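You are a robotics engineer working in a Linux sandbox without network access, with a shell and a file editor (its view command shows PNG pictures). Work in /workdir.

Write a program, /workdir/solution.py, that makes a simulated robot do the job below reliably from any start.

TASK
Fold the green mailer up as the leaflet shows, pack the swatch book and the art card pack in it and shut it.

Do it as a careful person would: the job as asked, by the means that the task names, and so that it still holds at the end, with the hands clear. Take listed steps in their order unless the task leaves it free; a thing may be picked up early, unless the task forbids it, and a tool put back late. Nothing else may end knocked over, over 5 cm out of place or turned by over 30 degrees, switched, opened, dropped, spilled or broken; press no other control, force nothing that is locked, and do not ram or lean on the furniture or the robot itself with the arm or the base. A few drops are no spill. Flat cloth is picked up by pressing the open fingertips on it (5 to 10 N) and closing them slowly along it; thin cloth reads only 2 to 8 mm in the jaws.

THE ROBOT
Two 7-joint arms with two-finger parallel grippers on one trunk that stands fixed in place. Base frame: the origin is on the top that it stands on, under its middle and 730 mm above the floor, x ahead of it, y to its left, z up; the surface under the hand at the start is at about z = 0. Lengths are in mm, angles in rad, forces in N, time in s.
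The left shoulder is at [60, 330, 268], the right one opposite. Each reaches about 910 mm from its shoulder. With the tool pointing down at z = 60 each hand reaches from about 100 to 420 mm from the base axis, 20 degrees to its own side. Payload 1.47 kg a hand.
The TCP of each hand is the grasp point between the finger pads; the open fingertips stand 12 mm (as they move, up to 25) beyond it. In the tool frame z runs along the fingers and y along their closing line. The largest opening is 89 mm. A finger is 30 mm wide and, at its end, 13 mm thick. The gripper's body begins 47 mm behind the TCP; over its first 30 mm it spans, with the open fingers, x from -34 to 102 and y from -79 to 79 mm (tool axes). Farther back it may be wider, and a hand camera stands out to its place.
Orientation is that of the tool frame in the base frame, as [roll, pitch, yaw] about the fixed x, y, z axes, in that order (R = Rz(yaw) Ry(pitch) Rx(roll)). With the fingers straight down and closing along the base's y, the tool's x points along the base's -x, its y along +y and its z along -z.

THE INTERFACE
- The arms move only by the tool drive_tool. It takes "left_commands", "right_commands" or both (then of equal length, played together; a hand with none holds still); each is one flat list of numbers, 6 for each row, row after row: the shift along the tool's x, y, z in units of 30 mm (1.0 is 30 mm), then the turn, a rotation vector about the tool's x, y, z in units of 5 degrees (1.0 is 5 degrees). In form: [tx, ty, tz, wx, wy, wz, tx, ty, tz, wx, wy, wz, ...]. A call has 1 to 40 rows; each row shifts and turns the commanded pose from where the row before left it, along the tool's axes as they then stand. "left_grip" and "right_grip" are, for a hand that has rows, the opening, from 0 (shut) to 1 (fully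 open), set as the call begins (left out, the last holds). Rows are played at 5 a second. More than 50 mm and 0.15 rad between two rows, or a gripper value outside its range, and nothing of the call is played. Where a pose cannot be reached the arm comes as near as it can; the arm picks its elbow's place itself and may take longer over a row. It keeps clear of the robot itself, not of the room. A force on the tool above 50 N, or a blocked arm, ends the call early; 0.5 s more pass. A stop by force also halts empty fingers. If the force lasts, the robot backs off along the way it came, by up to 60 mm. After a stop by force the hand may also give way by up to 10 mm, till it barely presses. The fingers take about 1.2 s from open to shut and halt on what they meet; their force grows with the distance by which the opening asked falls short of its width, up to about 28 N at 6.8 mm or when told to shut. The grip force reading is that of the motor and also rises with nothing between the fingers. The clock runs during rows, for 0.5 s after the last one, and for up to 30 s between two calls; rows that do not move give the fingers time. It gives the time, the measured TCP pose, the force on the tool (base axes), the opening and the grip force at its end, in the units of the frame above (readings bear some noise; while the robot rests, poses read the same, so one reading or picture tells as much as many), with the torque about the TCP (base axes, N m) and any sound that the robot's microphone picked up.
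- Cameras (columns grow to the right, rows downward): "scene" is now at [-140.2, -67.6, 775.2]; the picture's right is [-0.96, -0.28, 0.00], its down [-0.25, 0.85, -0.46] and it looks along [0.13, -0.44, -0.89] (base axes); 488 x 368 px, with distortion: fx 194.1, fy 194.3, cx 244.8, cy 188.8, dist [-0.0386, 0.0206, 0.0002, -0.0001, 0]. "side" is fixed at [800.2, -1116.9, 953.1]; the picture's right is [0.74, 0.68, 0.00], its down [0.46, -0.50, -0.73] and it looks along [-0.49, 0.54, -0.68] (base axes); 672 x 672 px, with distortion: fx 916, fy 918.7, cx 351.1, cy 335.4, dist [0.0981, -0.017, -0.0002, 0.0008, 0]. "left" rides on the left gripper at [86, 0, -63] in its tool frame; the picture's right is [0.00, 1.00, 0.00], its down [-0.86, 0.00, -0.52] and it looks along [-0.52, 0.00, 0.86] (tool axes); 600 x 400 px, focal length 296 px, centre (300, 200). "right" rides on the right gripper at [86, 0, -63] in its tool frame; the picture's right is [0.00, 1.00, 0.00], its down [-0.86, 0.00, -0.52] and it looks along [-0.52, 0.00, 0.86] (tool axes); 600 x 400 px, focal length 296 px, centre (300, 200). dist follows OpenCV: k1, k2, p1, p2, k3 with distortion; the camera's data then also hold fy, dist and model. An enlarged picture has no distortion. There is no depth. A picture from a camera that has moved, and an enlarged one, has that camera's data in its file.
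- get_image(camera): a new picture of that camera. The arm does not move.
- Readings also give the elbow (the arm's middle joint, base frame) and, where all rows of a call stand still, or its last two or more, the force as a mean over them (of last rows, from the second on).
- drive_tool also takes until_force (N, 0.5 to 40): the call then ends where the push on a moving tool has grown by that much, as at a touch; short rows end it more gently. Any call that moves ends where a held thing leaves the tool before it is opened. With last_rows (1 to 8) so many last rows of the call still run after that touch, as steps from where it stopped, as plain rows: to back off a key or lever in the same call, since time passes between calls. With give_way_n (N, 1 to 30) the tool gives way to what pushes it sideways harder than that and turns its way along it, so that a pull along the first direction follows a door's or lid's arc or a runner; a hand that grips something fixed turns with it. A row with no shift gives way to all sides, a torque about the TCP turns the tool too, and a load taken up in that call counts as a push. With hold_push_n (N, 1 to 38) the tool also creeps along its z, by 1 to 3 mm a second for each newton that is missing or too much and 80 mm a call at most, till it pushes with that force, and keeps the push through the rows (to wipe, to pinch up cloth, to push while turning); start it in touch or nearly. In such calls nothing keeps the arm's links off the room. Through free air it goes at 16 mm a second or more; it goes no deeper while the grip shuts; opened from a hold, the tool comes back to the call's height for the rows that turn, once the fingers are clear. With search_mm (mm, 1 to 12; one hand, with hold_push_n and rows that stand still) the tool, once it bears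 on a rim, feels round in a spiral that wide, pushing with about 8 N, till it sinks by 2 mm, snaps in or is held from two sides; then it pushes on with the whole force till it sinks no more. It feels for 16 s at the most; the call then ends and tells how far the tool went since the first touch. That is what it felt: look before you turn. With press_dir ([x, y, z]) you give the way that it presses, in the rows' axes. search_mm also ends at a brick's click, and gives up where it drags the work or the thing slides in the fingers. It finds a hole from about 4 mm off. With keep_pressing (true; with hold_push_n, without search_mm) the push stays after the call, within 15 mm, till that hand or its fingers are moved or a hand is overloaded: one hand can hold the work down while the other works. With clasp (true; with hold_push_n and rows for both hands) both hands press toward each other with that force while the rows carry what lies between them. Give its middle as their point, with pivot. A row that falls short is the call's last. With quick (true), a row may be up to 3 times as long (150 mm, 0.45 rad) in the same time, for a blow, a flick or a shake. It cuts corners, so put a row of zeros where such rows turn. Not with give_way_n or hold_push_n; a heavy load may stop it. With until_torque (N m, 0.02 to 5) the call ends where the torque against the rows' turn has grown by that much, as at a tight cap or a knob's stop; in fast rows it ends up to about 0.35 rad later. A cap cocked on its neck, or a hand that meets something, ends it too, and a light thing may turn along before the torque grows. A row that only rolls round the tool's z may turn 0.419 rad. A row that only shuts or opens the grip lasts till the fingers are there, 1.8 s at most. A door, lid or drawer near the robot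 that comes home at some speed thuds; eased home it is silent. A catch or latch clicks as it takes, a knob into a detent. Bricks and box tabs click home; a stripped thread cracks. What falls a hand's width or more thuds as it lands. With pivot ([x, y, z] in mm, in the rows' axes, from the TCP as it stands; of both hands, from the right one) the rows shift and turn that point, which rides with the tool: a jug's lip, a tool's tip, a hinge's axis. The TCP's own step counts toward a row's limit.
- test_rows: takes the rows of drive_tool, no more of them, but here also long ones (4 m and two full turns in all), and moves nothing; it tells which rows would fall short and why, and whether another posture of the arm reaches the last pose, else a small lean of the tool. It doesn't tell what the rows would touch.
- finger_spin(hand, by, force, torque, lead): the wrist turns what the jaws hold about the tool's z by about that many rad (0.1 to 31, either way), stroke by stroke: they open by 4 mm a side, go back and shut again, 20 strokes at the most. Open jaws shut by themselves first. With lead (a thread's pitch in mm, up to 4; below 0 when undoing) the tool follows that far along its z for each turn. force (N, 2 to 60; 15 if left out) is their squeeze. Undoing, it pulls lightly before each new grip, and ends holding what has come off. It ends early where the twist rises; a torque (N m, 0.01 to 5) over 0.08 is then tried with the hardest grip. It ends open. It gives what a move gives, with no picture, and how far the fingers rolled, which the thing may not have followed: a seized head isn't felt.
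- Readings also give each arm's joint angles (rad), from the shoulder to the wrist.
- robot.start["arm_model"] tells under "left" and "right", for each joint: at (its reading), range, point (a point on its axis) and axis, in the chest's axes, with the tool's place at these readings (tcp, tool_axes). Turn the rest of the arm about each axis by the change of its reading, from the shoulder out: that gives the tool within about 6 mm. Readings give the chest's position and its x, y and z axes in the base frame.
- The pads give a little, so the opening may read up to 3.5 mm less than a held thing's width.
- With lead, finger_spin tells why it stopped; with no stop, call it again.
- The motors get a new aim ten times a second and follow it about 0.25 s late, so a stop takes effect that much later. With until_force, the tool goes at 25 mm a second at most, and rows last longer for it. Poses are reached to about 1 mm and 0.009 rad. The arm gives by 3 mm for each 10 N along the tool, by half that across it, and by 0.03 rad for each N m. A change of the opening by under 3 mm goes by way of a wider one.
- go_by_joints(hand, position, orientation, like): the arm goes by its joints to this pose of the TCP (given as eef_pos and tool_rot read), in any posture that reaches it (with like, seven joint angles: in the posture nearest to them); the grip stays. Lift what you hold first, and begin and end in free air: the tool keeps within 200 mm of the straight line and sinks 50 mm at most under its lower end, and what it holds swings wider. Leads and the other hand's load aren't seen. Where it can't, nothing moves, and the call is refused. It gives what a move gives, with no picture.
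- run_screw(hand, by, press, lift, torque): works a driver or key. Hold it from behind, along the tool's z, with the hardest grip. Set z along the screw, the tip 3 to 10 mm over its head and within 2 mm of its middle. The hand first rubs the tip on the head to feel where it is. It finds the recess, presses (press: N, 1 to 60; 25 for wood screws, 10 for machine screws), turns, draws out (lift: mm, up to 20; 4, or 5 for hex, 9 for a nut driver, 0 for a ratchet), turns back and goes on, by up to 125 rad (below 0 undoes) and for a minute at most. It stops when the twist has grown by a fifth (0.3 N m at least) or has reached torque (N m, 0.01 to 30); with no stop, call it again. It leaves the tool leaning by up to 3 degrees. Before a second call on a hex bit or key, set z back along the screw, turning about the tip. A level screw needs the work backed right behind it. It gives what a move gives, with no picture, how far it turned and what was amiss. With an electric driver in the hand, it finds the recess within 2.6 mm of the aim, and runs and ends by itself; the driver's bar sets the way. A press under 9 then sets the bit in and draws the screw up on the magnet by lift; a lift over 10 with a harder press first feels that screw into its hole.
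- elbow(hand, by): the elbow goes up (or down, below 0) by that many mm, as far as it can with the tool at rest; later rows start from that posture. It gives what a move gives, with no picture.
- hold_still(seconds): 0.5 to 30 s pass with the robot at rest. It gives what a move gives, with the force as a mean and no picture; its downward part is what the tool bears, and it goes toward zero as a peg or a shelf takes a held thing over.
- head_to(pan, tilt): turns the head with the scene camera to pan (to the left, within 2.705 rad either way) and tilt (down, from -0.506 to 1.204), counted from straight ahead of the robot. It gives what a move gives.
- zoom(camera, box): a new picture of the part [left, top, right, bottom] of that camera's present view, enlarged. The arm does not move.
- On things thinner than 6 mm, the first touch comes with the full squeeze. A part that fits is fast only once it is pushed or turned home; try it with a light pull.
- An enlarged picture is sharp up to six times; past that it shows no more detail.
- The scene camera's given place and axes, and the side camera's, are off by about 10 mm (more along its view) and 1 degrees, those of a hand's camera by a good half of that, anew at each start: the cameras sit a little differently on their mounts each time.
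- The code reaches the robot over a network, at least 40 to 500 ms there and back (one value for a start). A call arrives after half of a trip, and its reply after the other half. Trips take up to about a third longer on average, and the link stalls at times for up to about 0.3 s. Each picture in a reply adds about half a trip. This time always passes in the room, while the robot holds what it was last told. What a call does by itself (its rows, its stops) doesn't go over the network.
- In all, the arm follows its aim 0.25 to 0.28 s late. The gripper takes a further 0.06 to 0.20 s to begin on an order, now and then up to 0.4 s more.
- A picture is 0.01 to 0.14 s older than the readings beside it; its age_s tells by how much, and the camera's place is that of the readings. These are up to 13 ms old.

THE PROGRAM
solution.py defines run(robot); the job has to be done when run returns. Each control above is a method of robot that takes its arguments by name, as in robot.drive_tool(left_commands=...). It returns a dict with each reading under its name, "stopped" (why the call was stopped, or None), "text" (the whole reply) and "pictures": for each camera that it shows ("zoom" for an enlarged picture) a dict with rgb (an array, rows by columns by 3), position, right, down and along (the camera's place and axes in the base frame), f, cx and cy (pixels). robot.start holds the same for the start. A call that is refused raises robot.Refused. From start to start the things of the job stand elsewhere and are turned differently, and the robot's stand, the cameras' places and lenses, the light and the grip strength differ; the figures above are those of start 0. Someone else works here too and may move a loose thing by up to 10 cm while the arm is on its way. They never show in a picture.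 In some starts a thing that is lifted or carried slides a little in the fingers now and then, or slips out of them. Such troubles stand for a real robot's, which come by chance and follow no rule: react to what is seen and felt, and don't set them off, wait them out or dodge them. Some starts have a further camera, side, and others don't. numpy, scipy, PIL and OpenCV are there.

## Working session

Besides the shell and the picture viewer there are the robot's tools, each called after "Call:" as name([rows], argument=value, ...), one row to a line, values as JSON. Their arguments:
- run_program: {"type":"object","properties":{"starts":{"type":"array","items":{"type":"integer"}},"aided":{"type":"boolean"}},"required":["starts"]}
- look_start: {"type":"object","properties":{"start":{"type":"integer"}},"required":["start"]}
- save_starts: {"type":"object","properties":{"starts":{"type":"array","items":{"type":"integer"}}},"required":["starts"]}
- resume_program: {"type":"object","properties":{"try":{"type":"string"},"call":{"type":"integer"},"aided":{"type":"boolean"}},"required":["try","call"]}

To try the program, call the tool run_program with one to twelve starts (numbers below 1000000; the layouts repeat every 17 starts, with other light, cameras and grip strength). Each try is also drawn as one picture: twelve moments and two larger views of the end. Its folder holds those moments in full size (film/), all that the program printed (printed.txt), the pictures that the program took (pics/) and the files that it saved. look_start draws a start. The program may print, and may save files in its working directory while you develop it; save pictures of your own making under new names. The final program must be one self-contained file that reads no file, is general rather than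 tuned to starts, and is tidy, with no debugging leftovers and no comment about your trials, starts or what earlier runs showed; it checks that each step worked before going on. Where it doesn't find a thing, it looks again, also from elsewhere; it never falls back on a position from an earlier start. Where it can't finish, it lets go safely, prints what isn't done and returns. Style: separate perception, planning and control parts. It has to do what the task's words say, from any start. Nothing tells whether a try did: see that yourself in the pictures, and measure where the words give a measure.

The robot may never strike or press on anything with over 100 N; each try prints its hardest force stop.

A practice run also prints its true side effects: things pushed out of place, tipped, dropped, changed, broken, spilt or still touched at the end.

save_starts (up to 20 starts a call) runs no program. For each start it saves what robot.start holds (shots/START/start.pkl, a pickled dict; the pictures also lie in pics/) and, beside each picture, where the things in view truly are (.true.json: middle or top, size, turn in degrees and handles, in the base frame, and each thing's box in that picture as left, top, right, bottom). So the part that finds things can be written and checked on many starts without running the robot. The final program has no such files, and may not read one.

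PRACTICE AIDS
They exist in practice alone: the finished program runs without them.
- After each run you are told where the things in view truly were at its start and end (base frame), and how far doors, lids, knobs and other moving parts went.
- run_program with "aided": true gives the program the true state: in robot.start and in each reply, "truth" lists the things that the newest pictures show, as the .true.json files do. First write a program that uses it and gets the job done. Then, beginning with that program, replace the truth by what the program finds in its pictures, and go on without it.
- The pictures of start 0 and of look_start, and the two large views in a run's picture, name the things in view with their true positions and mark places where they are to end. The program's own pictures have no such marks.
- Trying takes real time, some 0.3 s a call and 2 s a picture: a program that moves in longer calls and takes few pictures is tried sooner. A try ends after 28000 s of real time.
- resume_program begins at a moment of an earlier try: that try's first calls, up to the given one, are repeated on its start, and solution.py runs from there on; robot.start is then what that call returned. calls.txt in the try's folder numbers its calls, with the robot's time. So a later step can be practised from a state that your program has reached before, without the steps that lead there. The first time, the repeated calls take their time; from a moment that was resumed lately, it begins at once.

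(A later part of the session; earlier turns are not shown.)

View /workdir/v/side0.png

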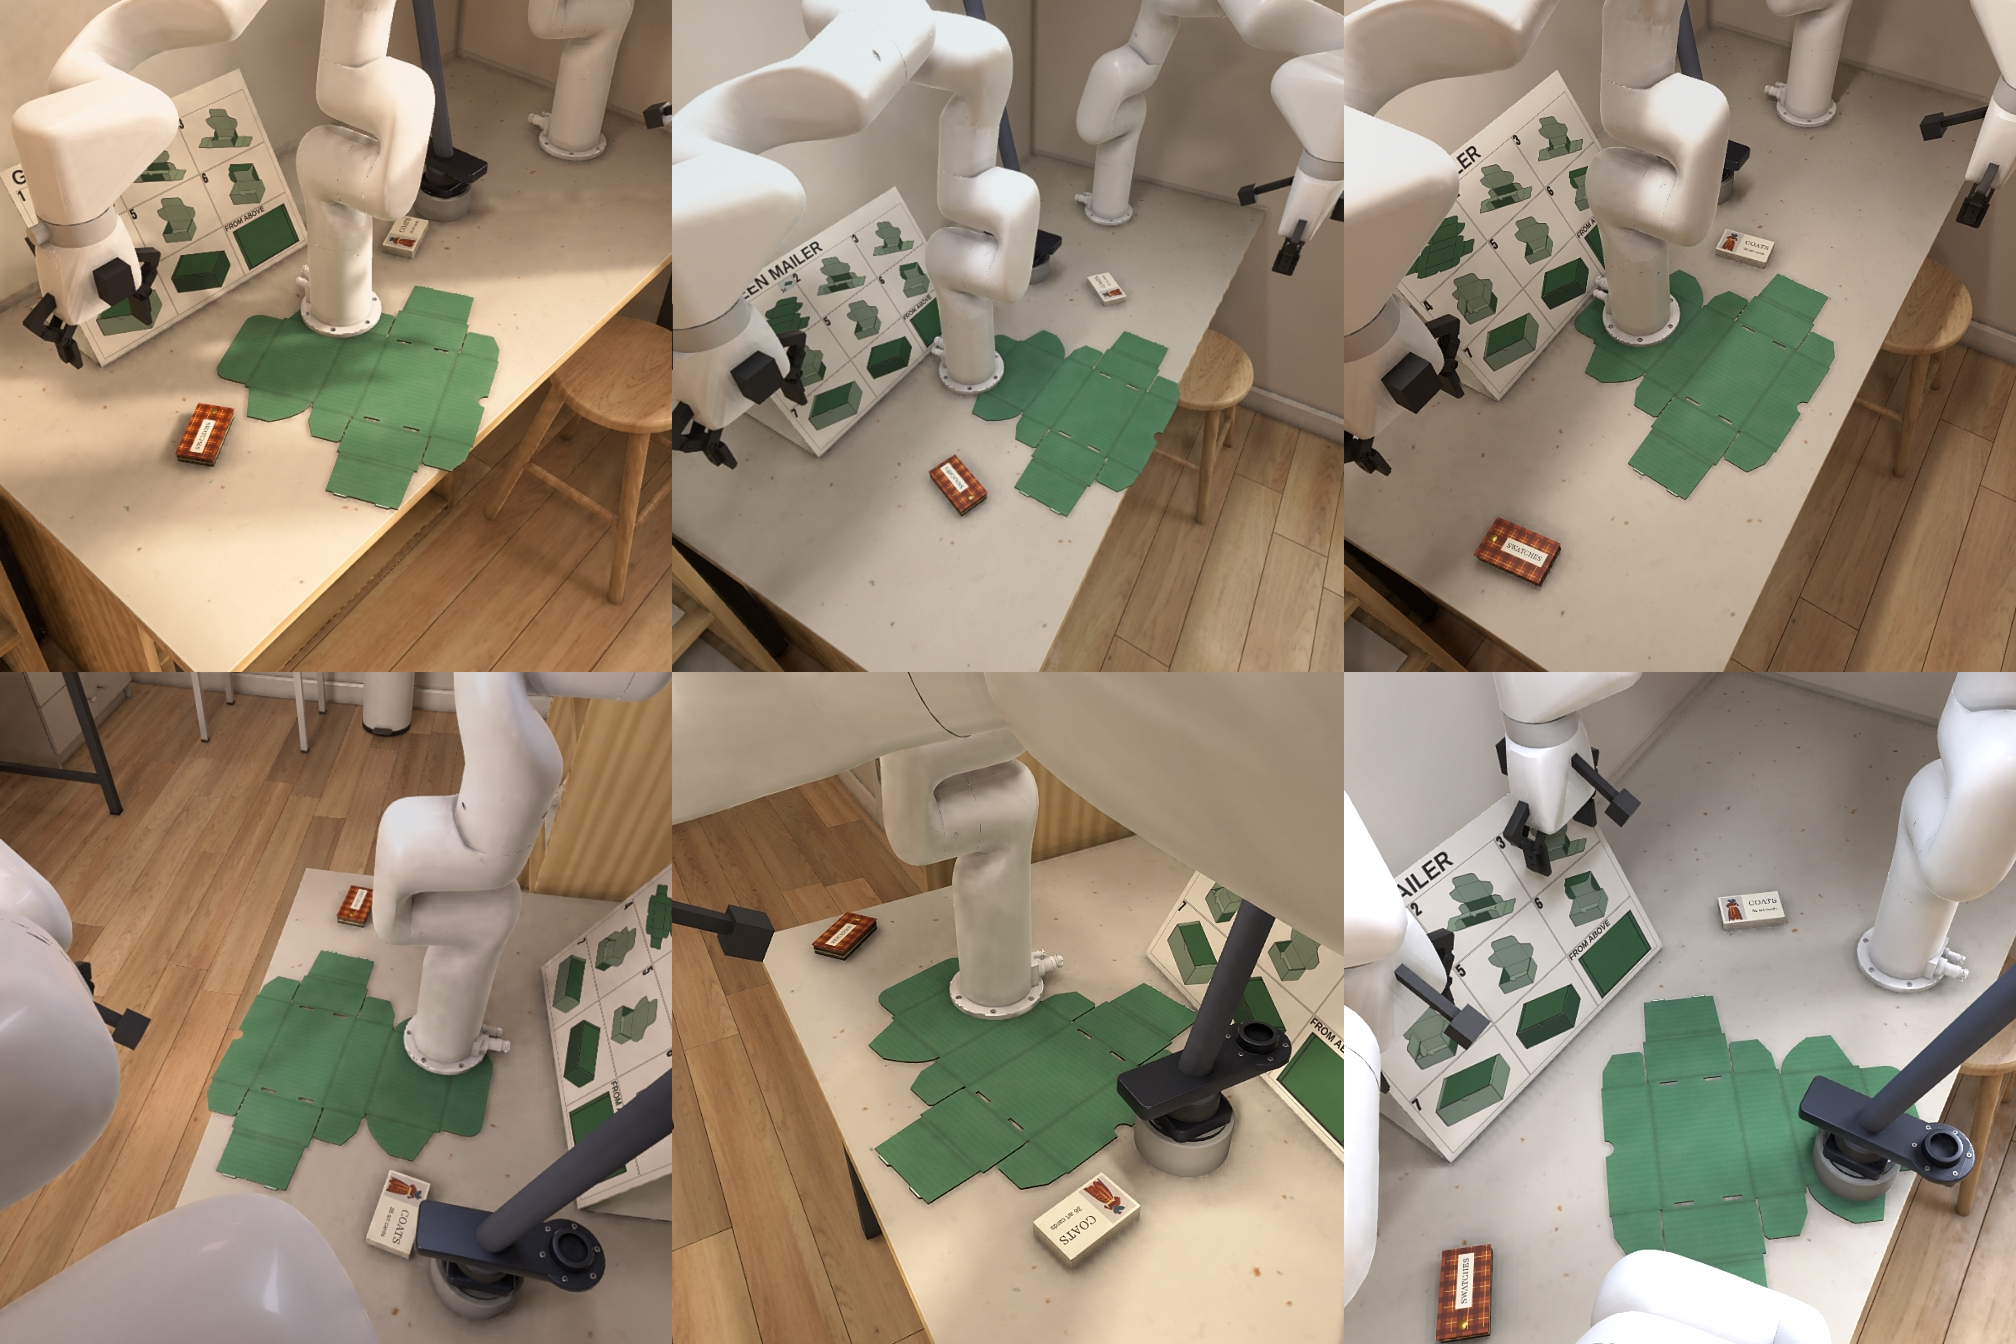

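View /workdir/v/side1.png

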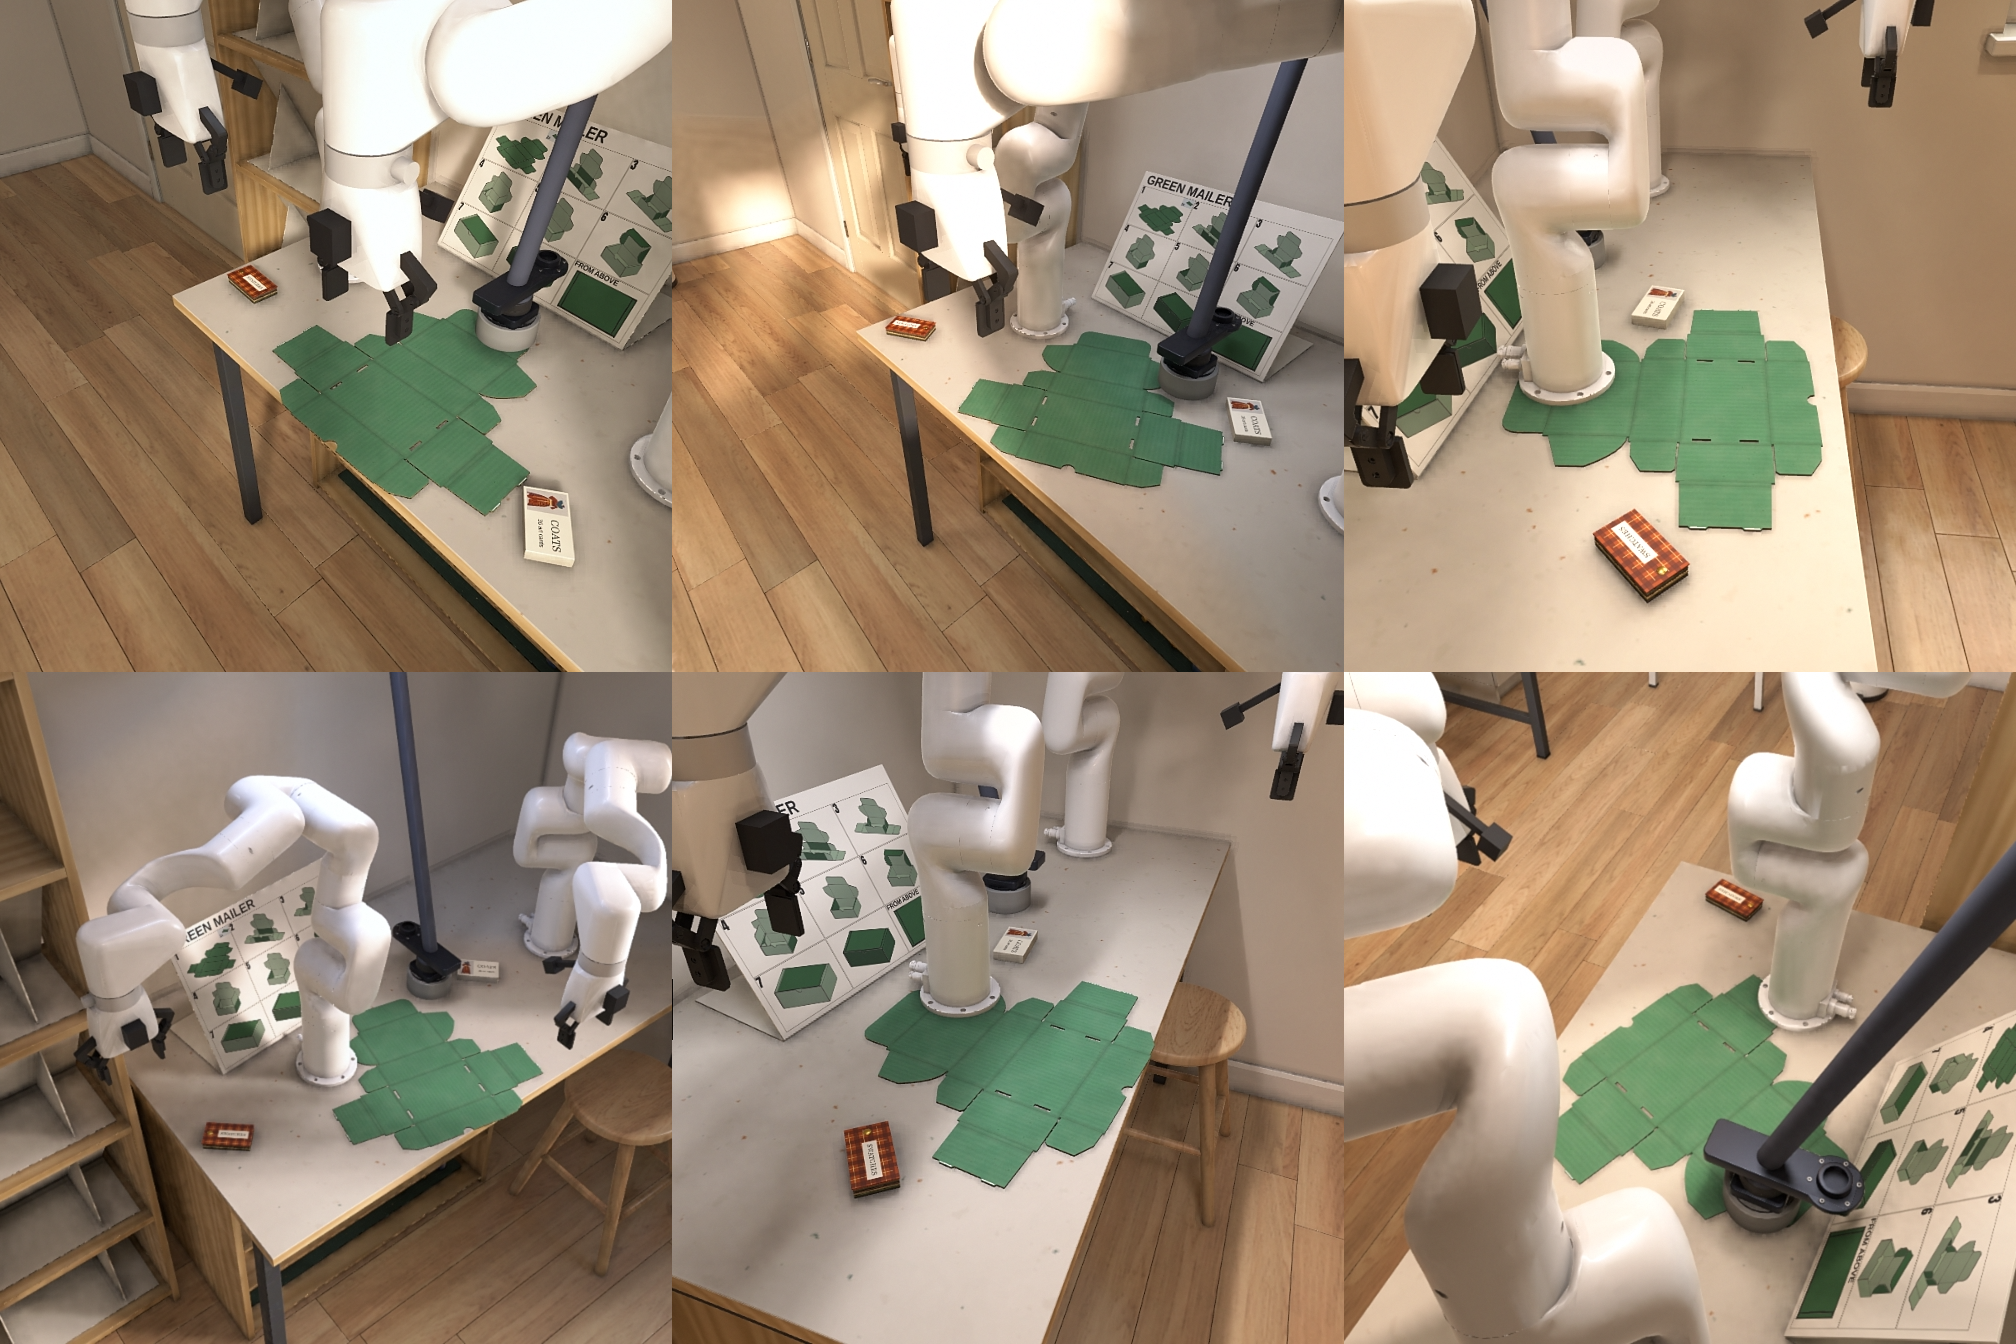

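View /workdir/v/side2.png

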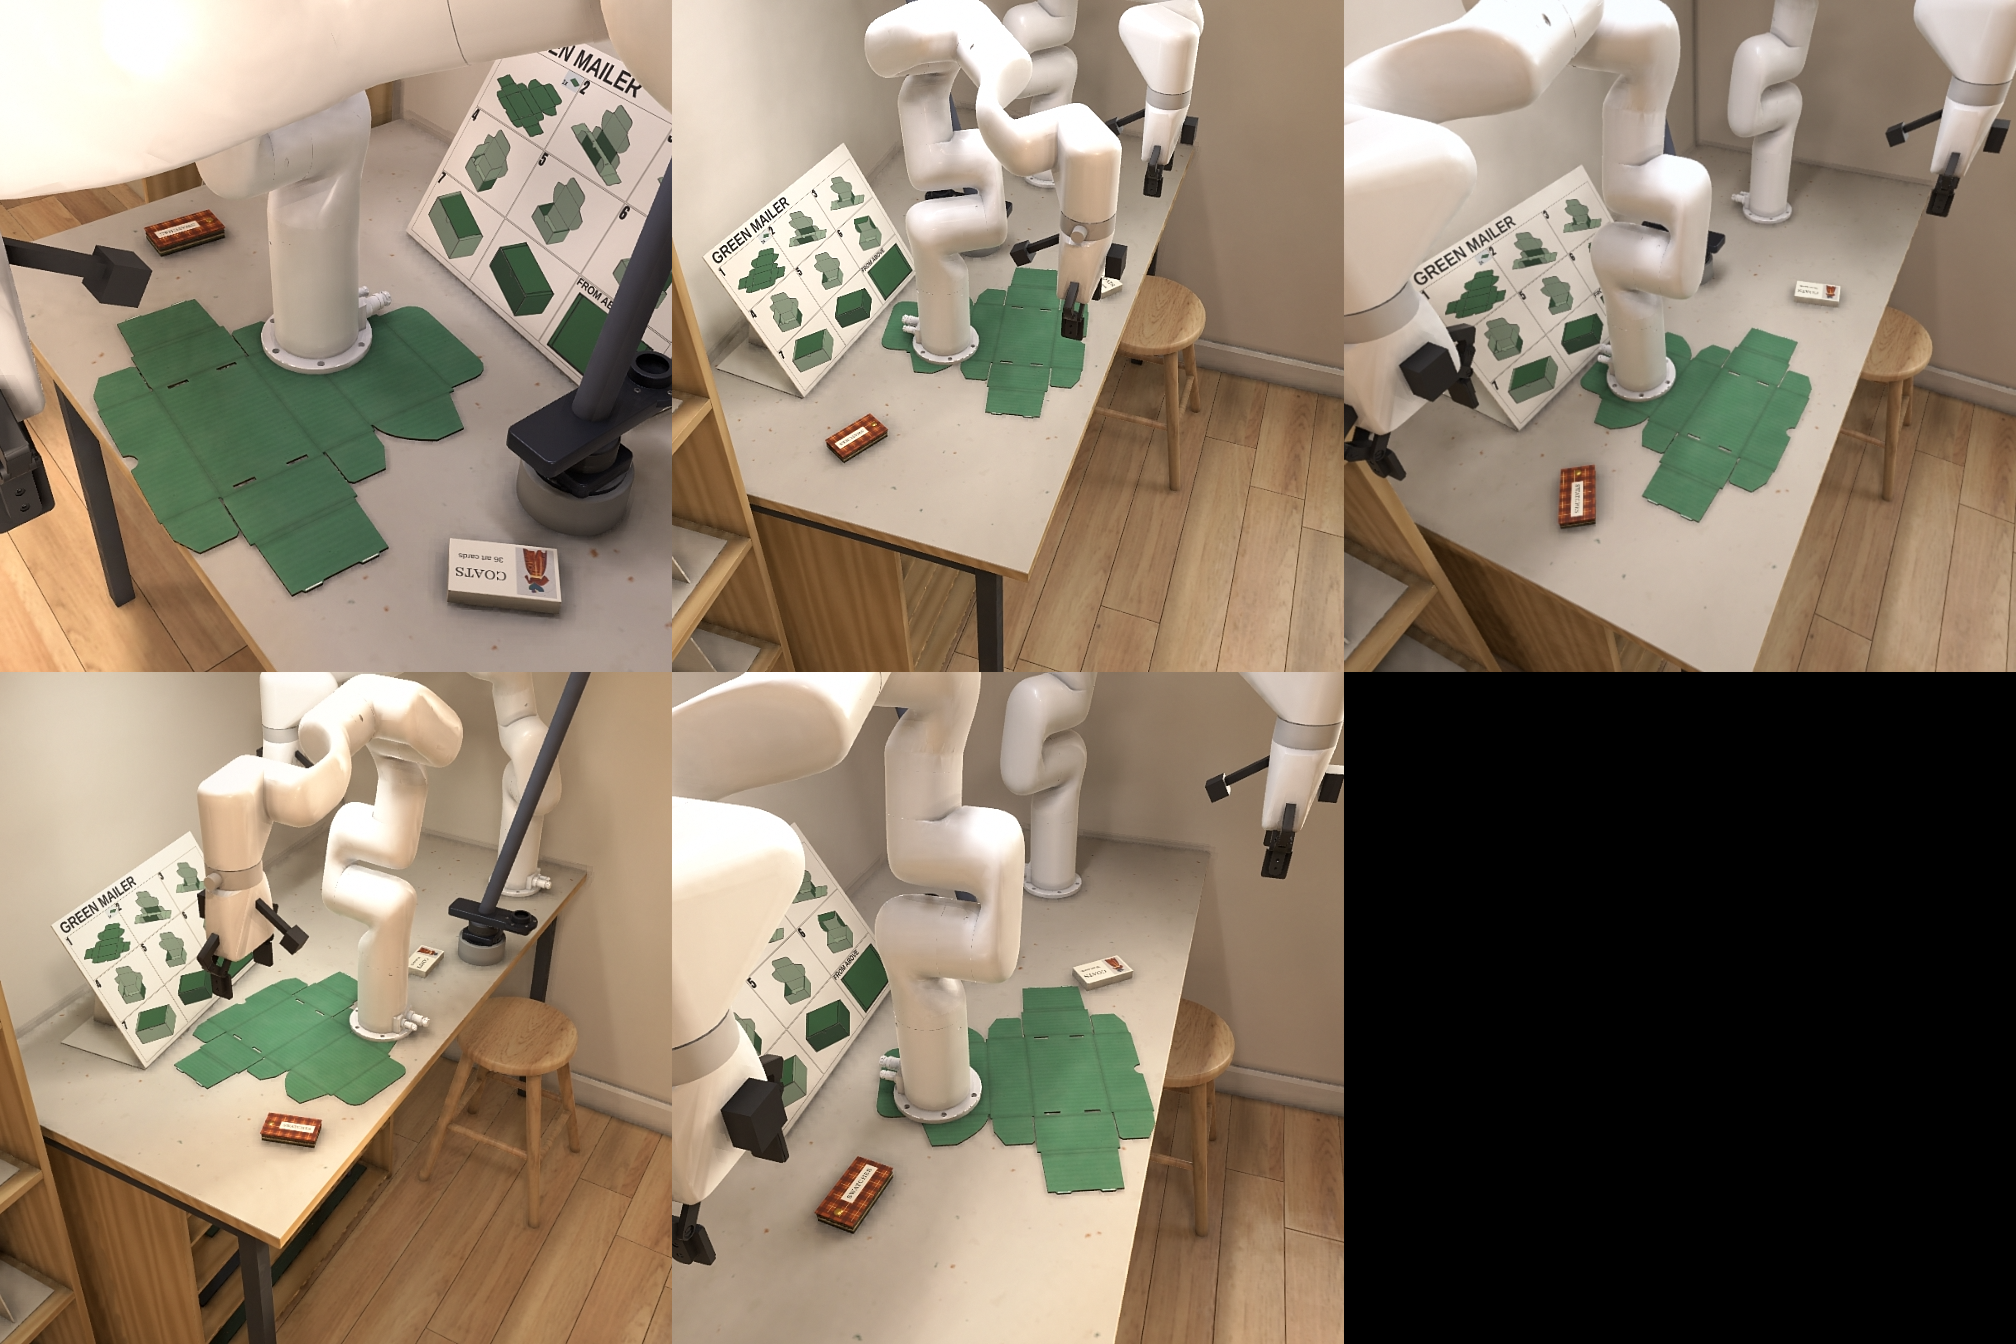

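View /workdir/v/scenes.png

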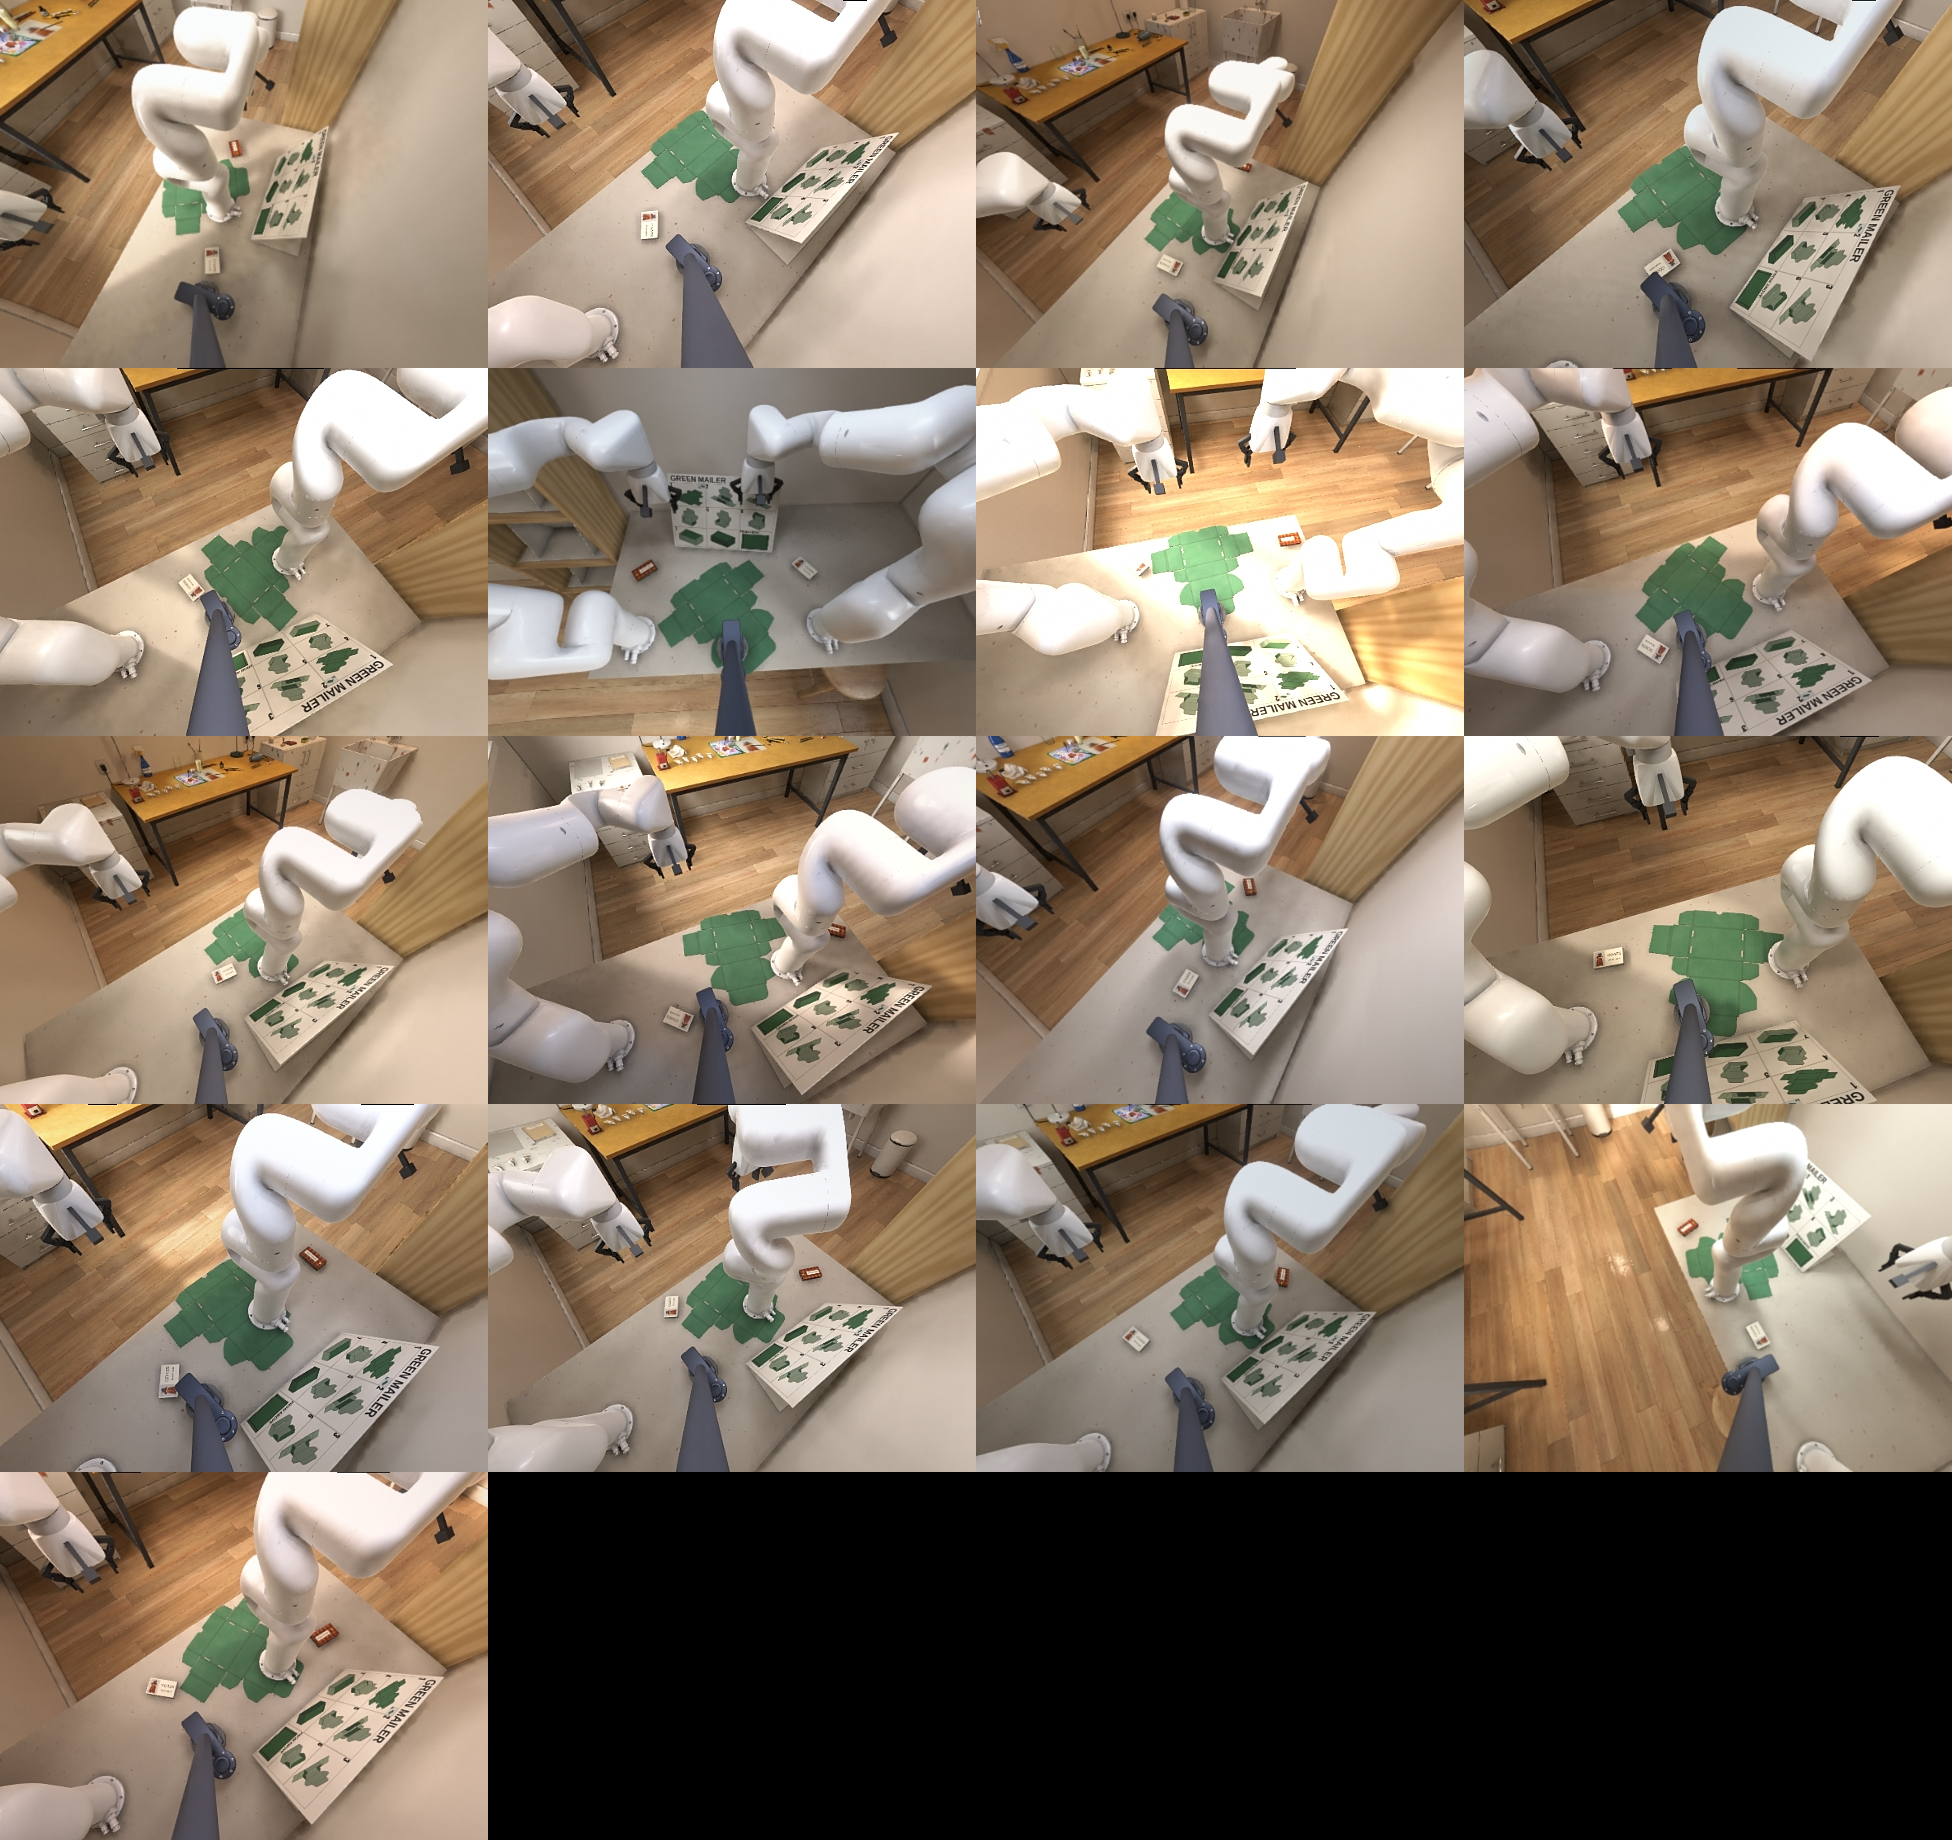

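Call:
run_program(starts=[5], aided=true)

```text
start 5: the program ran to its end; ended at 11 s after 11 calls; force stops 0; side effects: none; picture: runs/002_start5/film.png
truly, at the start (base frame, mm): green mailer middle [178.0, 62.0, 2.0], turned 126.0 degrees; swatch book middle [309.0, 343.0, 9.0], turned -54.0 degrees; green mailer inside top [175.0, 59.0, 3.0], turned 126.0 degrees; art card pack middle [288.0, -306.0, 9.0], turned -143.0 degrees; mailer leaflet middle [491.0, 12.0, 133.0], turned -97.0 degrees; green mailer left inner wall middle [287.0, -89.0, 2.0], turned to 0.0 degrees (shut 90.0, open 0.0); green mailer left front ear middle [309.0, 22.0, 2.0], turned to -0.0 degrees (shut 90.0, open 0.0); green mailer left wall top middle [268.0, -62.0, 2.0], turned to 0.0 degrees (shut 90.0, open 0.0); green mailer left outer wall middle [248.0, -35.0, 2.0], turned to -0.0 degrees (shut 90.0, open 0.0); green mailer front wall middle [246.0, 111.0, 2.0], turned to 0.0 degrees (shut 90.0, open 0.0); green mailer right front ear middle [181.0, 198.0, 2.0], turned to -0.0 degrees (shut 90.0, open 0.0); green mailer left back ear middle [175.0, -75.0, 2.0], turned to 0.0 degrees (shut 90.0, open 0.0); green mailer right outer wall middle [108.0, 158.0, 2.0], turned to -0.0 degrees (shut 90.0, open 0.0); green mailer right wall top middle [88.0, 185.0, 2.0], turned to 0.0 degrees (shut 90.0, open 0.0); green mailer right inner wall middle [69.0, 212.0, 2.0], turned to 0.0 degrees (shut 90.0, open 0.0); green mailer left lid wing middle [100.0, -117.0, 2.0], turned to 0.0 degrees (shut 90.0, open 0.0)
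truly, at the end (base frame, mm): green mailer middle [178.0, 62.0, 2.0], turned 126.0 degrees; swatch book middle [309.0, 343.0, 9.0], turned -54.0 degrees; green mailer inside top [175.0, 59.0, 3.0], turned 126.0 degrees; art card pack middle [288.0, -306.0, 9.0], turned -143.0 degrees; green mailer left front ear middle [309.0, 22.0, 2.0], turned to -0.0 degrees (shut 90.0, open 0.0); green mailer left outer wall middle [248.0, -35.0, 2.0], turned to -0.0 degrees (shut 90.0, open 0.0); green mailer front wall middle [246.0, 111.0, 2.0], turned to 0.0 degrees (shut 90.0, open 0.0); green mailer left wall top middle [268.0, -62.0, 2.0], turned to 0.0 degrees (shut 90.0, open 0.0); mailer leaflet middle [491.0, 12.0, 133.0], turned -97.0 degrees; green mailer left inner wall middle [287.0, -89.0, 2.0], turned to 0.0 degrees (shut 90.0, open 0.0); green mailer left back ear middle [175.0, -75.0, 2.0], turned to 0.0 degrees (shut 90.0, open 0.0); green mailer back wall middle [109.0, 12.0, 2.0], turned to -0.0 degrees (shut 90.0, open 0.0); green mailer right front ear middle [181.0, 198.0, 2.0], turned to -0.0 degrees (shut 90.0, open 0.0); green mailer right outer wall middle [108.0, 158.0, 2.0], turned to -0.0 degrees (shut 90.0, open 0.0); green mailer left lid wing middle [100.0, -117.0, 2.0], turned to 0.0 degrees (shut 90.0, open 0.0); green mailer right back ear middle [47.0, 101.0, 2.0], turned to 0.0 degrees (shut 90.0, open 0.0)
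truly, parts that move: green mailer left inner wall turns from 90 (shut) to 0 (open) degrees: 0 at the start, 0 to 0 on the way, 0 at the end; green mailer left front ear turns from 90 (shut) to 0 (open) degrees: -0 at the start, -0 to -0 on the way, -0 at the end; green mailer left wall top turns from 90 (shut) to 0 (open) degrees: 0 at the start, 0 to 0 on the way, 0 at the end; green mailer left outer wall turns from 90 (shut) to 0 (open) degrees: -0 at the start, -0 to -0 on the way, -0 at the end; green mailer front wall turns from 90 (shut) to 0 (open) degrees: 0 at the start, 0 to 0 on the way, 0 at the end; green mailer right front ear turns from 90 (shut) to 0 (open) degrees: -0 at the start, -0 to -0 on the way, -0 at the end; green mailer left back ear turns from 90 (shut) to 0 (open) degrees: 0 at the start, 0 to 0 on the way, 0 at the end; green mailer right outer wall turns from 90 (shut) to 0 (open) degrees: -0 at the start, -0 to -0 on the way, -0 at the end
], 'moves': 'turns', 'axis': [-0.81, -0.59, 0.0], 'pivot': [266.0, -59.0, 2.0], 'now': 0.0, 'shut_open': [90.0, 0.0]}
{'name': 'green mailer left outer wall', 'centre': [248.0, -35.0, 2.0], 'moves': 'turns', 'axis': [-0.81, -0.59, 0.0], 'pivot': [230.0, -10.0, 2.0], 'now': -0.0, 'shut_open': [90.0, 0.0]}
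{'name': 'green mailer front wall', 'centre': [246.0, 111.0, 2.0], 'moves': 'turns', 'axis': [0.59, -0.81, 0.0], 'pivot': [222.0, 93.0, 2.0], 'now': 0.0, 'shut_open': [90.0, 0.0]}
{'name': 'green mailer right front ear', 'centre': [181.0, 198.0, 2.0], 'handles': [[168.0, 211.0, 2.0]], 'moves': 'turns', 'axis': [0.81, 0.59, 0.0], 'pivot': [197.0, 180.0, 2.0], 'now': -0.0, 'shut_open': [90.0, 0.0]}
{'name': 'green mailer left back ear', 'centre': [175.0, -75.0, 2.0], 'handles': [[188.0, -88.0, 2.0]], 'moves': 'turns', 'axis': [-0.81, -0.59, 0.0], 'pivot': [159.0, -57.0, 2.0], 'now': 0.0, 'shut_open': [90.0, 0.0]}
{'name': 'green mailer right outer wall', 'centre': [108.0, 158.0, 2.0], 'moves': 'turns', 'axis': [0.81, 0.59, 0.0], 'pivot': [126.0, 133.0, 2.0], 'now': -0.0, 'shut_open': [90.0, 0.0]}
{'name': 'green mailer right wall top', 'centre': [88.0, 185.0, 2.0], 'moves': 'turns', 'axis': [0.81, 0.59, 0.0], 'pivot': [90.0, 182.0, 2.0], 'now': 0.0, 'shut_open': [90.0, 0.0]}
{'name': 'green mailer right inner wall', 'centre': [69.0, 212.0, 2.0], 'handles': [[56.0, 230.0, 2.0]], 'moves': 'turns', 'axis': [0.81, 0.59, 0.0], 'pivot': [86.0, 188.0, 2.0], 'now': 0.0, 'shut_open': [90.0, 0.0]}
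{'name': 'green mailer left lid wing', 'centre': [100.0, -117.0, 2.0], 'handles': [[105.0, -141.0, 2.0]], 'moves': 'turns', 'axis': [-0.81, -0.59, 0.0], 'pivot': [89.0, -98.0, 2.0], 'now': 0.0, 'shut_open': [90.0, 0.0]}
time_s: 4.0
left_eef_pos: [299.4, 99.7, 259.9]
left_tool_rot: [3.141, -0.295, -3.14]
left_ft_force: [0.2, -0.4, 0.2]
left_moment: [0.0, 0.02, 0.02]
left_width: 88.9
left_finger_force: 0.0
left_joint angles: [1.628, -0.473, -0.84, 2.231, -0.12, 1.438, -2.232]
left_elbow: [106.3, 428.2, 546.3]
right_eef_pos: [451.9, -100.1, 238.5]
right_tool_rot: [3.142, 0.0, -3.141]
right_ft_force: [0.0, -0.4, 0.2]
right_moment: [-0.02, -0.02, 0.01]
right_width: 88.7
right_finger_force: 0.1
right_joint angles: [0.506, -0.056, 0.024, 2.073, 0.002, 1.124, -2.613]
right_elbow: [91.9, -310.7, 563.6]
chest position: [-0.1, 0.2, 268.0]
chest axes: [[1.0, -0.0001, 0.0], [0.0001, 1.0, 0.0], [0.0, 0.0, 1.0]]
head pan, tilt: [-0.051, 1.044]
1.33 times; it has an f, cx and cy of its own
```

```bash
cd /workdir; ls -R runs/002_start5; cat runs/002_start5/calls.txt
```

```text
runs/002_start5:
calls.txt
film
film.png
pics
printed.txt
solution.py

runs/002_start5/film:
00_0s.png
01_0s.png
02_0s.png
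03_6s.png
04_6s.png
05_6s.png
06_6s.png
07_6s.png
08_6s.png
09_11s.png
10_11s.png
11_11s.png

runs/002_start5/pics:
000_left.json
000_left.png
000_right.json
000_right.png
000_scene.json
000_scene.png
000_side.json
000_side.png
001_zoom.json
001_zoom.png
002_zoom.json
002_zoom.png
003_left.json
003_left.png
004_right.json
004_right.png
008_zoom.json
008_zoom.png
009_left.json
009_left.png
011_left.json
011_left.png
012_zoom.json
012_zoom.png
1 0.3 s zoom
2 1.0 s zoom
3 1.6 s get_image
4 2.2 s get_image
5 4.0 s go_by_joints
6 6.2 s go_by_joints
7 6.6 s zoom
8 7.3 s get_image
9 9.4 s go_by_joints
10 9.9 s get_image
11 10.6 s zoom
```

```bash
cd /workdir; cat > mont.py <<'E'
import sys
from PIL import Image, ImageDraw
def mont(files,out,cols=3,w=None):
    ims=[Image.open(f).convert('RGB') for f in files]
    if w: ims=[i.resize((w,int(i.height*w/i.width)),Image.LANCZOS) for i in ims]
    W=max(i.width for i in ims);H=max(i.height for i in ims)
    rows=(len(ims)+cols-1)//cols
    m=Image.new('RGB',(W*cols,H*rows))
    for k,i in enumerate(ims):
        m.paste(i,((k%cols)*W,(k//cols)*H)); ImageDraw.Draw(m).text(((k%cols)*W+3,(k//cols)*H+3),files[k].split('/')[-1],fill=(255,255,0))
    m.save(out)
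if __name__=='__main__':
    mont(sys.argv[3:],'v/m.png',int(sys.argv[1]),int(sys.argv[2]) or None)
E
python3 mont.py 2 0 runs/002_start5/pics/{008_zoom,009_left,011_left,012_zoom}.png
```

```text
(no output)
```

View /workdir/v/m.png

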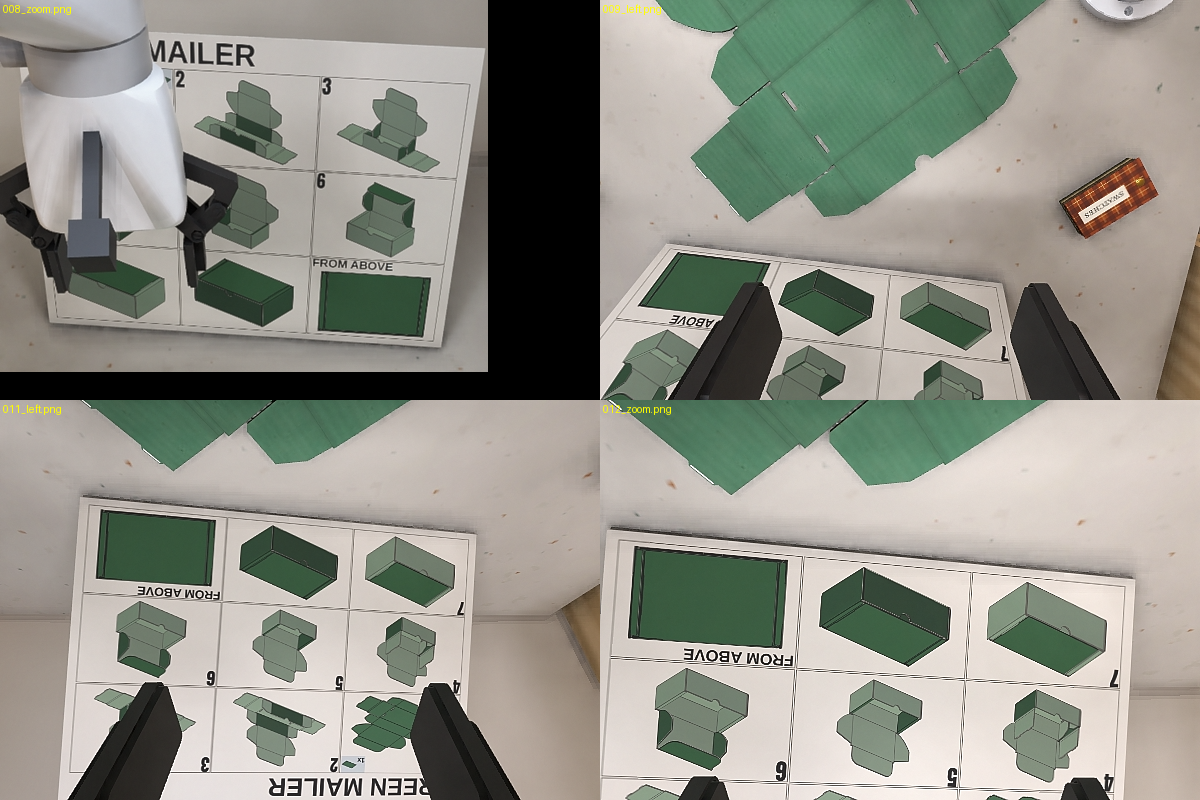

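View /workdir/runs/002_start5/film.png

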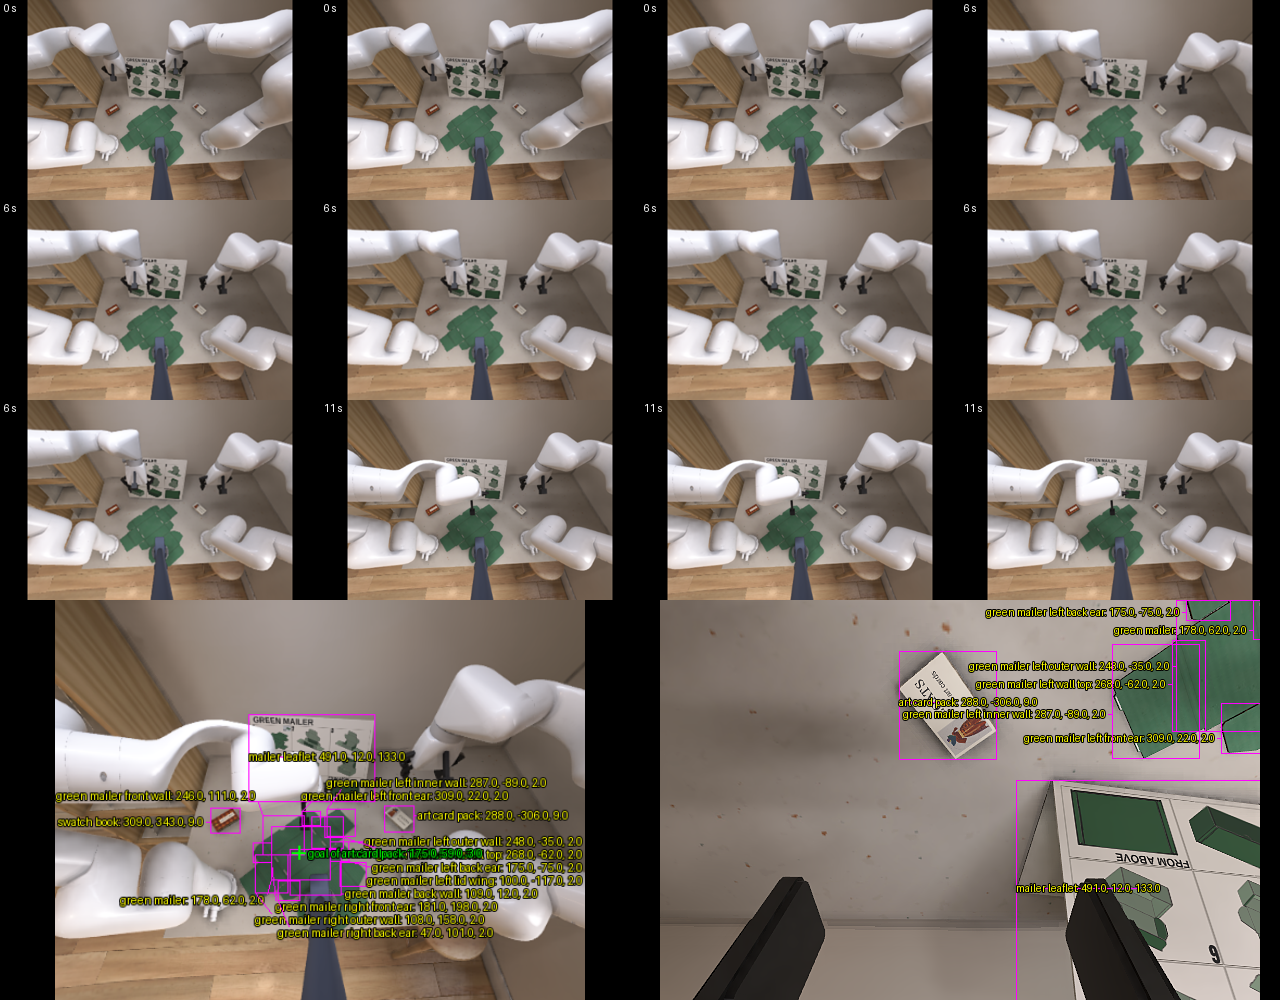

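```bash
cd /workdir; cat > solution.py <<'E'
import numpy as np, json
from PIL import Image
def run(robot):
    r=robot.go_by_joints(hand='right',position=[300,-300,260],orientation=[3.1416,0,3.1416])
    r=robot.go_by_joints(hand='left',position=[280,30,300],orientation=[3.1416,0.5,3.1416])
    r=robot.get_image(camera='left')
    r=robot.go_by_joints(hand='left',position=[300,30,300],orientation=[3.1416,0.75,3.1416])
    r=robot.get_image(camera='left')
    for b in ([150,30,330,150],[290,30,470,150],[150,110,330,230],[290,110,470,230],[150,190,330,310],[290,190,470,310]):
        robot.zoom(camera='left',box=b)
    r=robot.go_by_joints(hand='left',position=[330,30,260],orientation=[3.1416,-0.54,3.1416])
    r=robot.get_image(camera='left')
    for b in ([0,0,300,200],[300,0,600,200],[150,100,450,300],[0,150,300,350],[300,150,600,350]):
        robot.zoom(camera='left',box=b)
E
```

```text
(no output)
```

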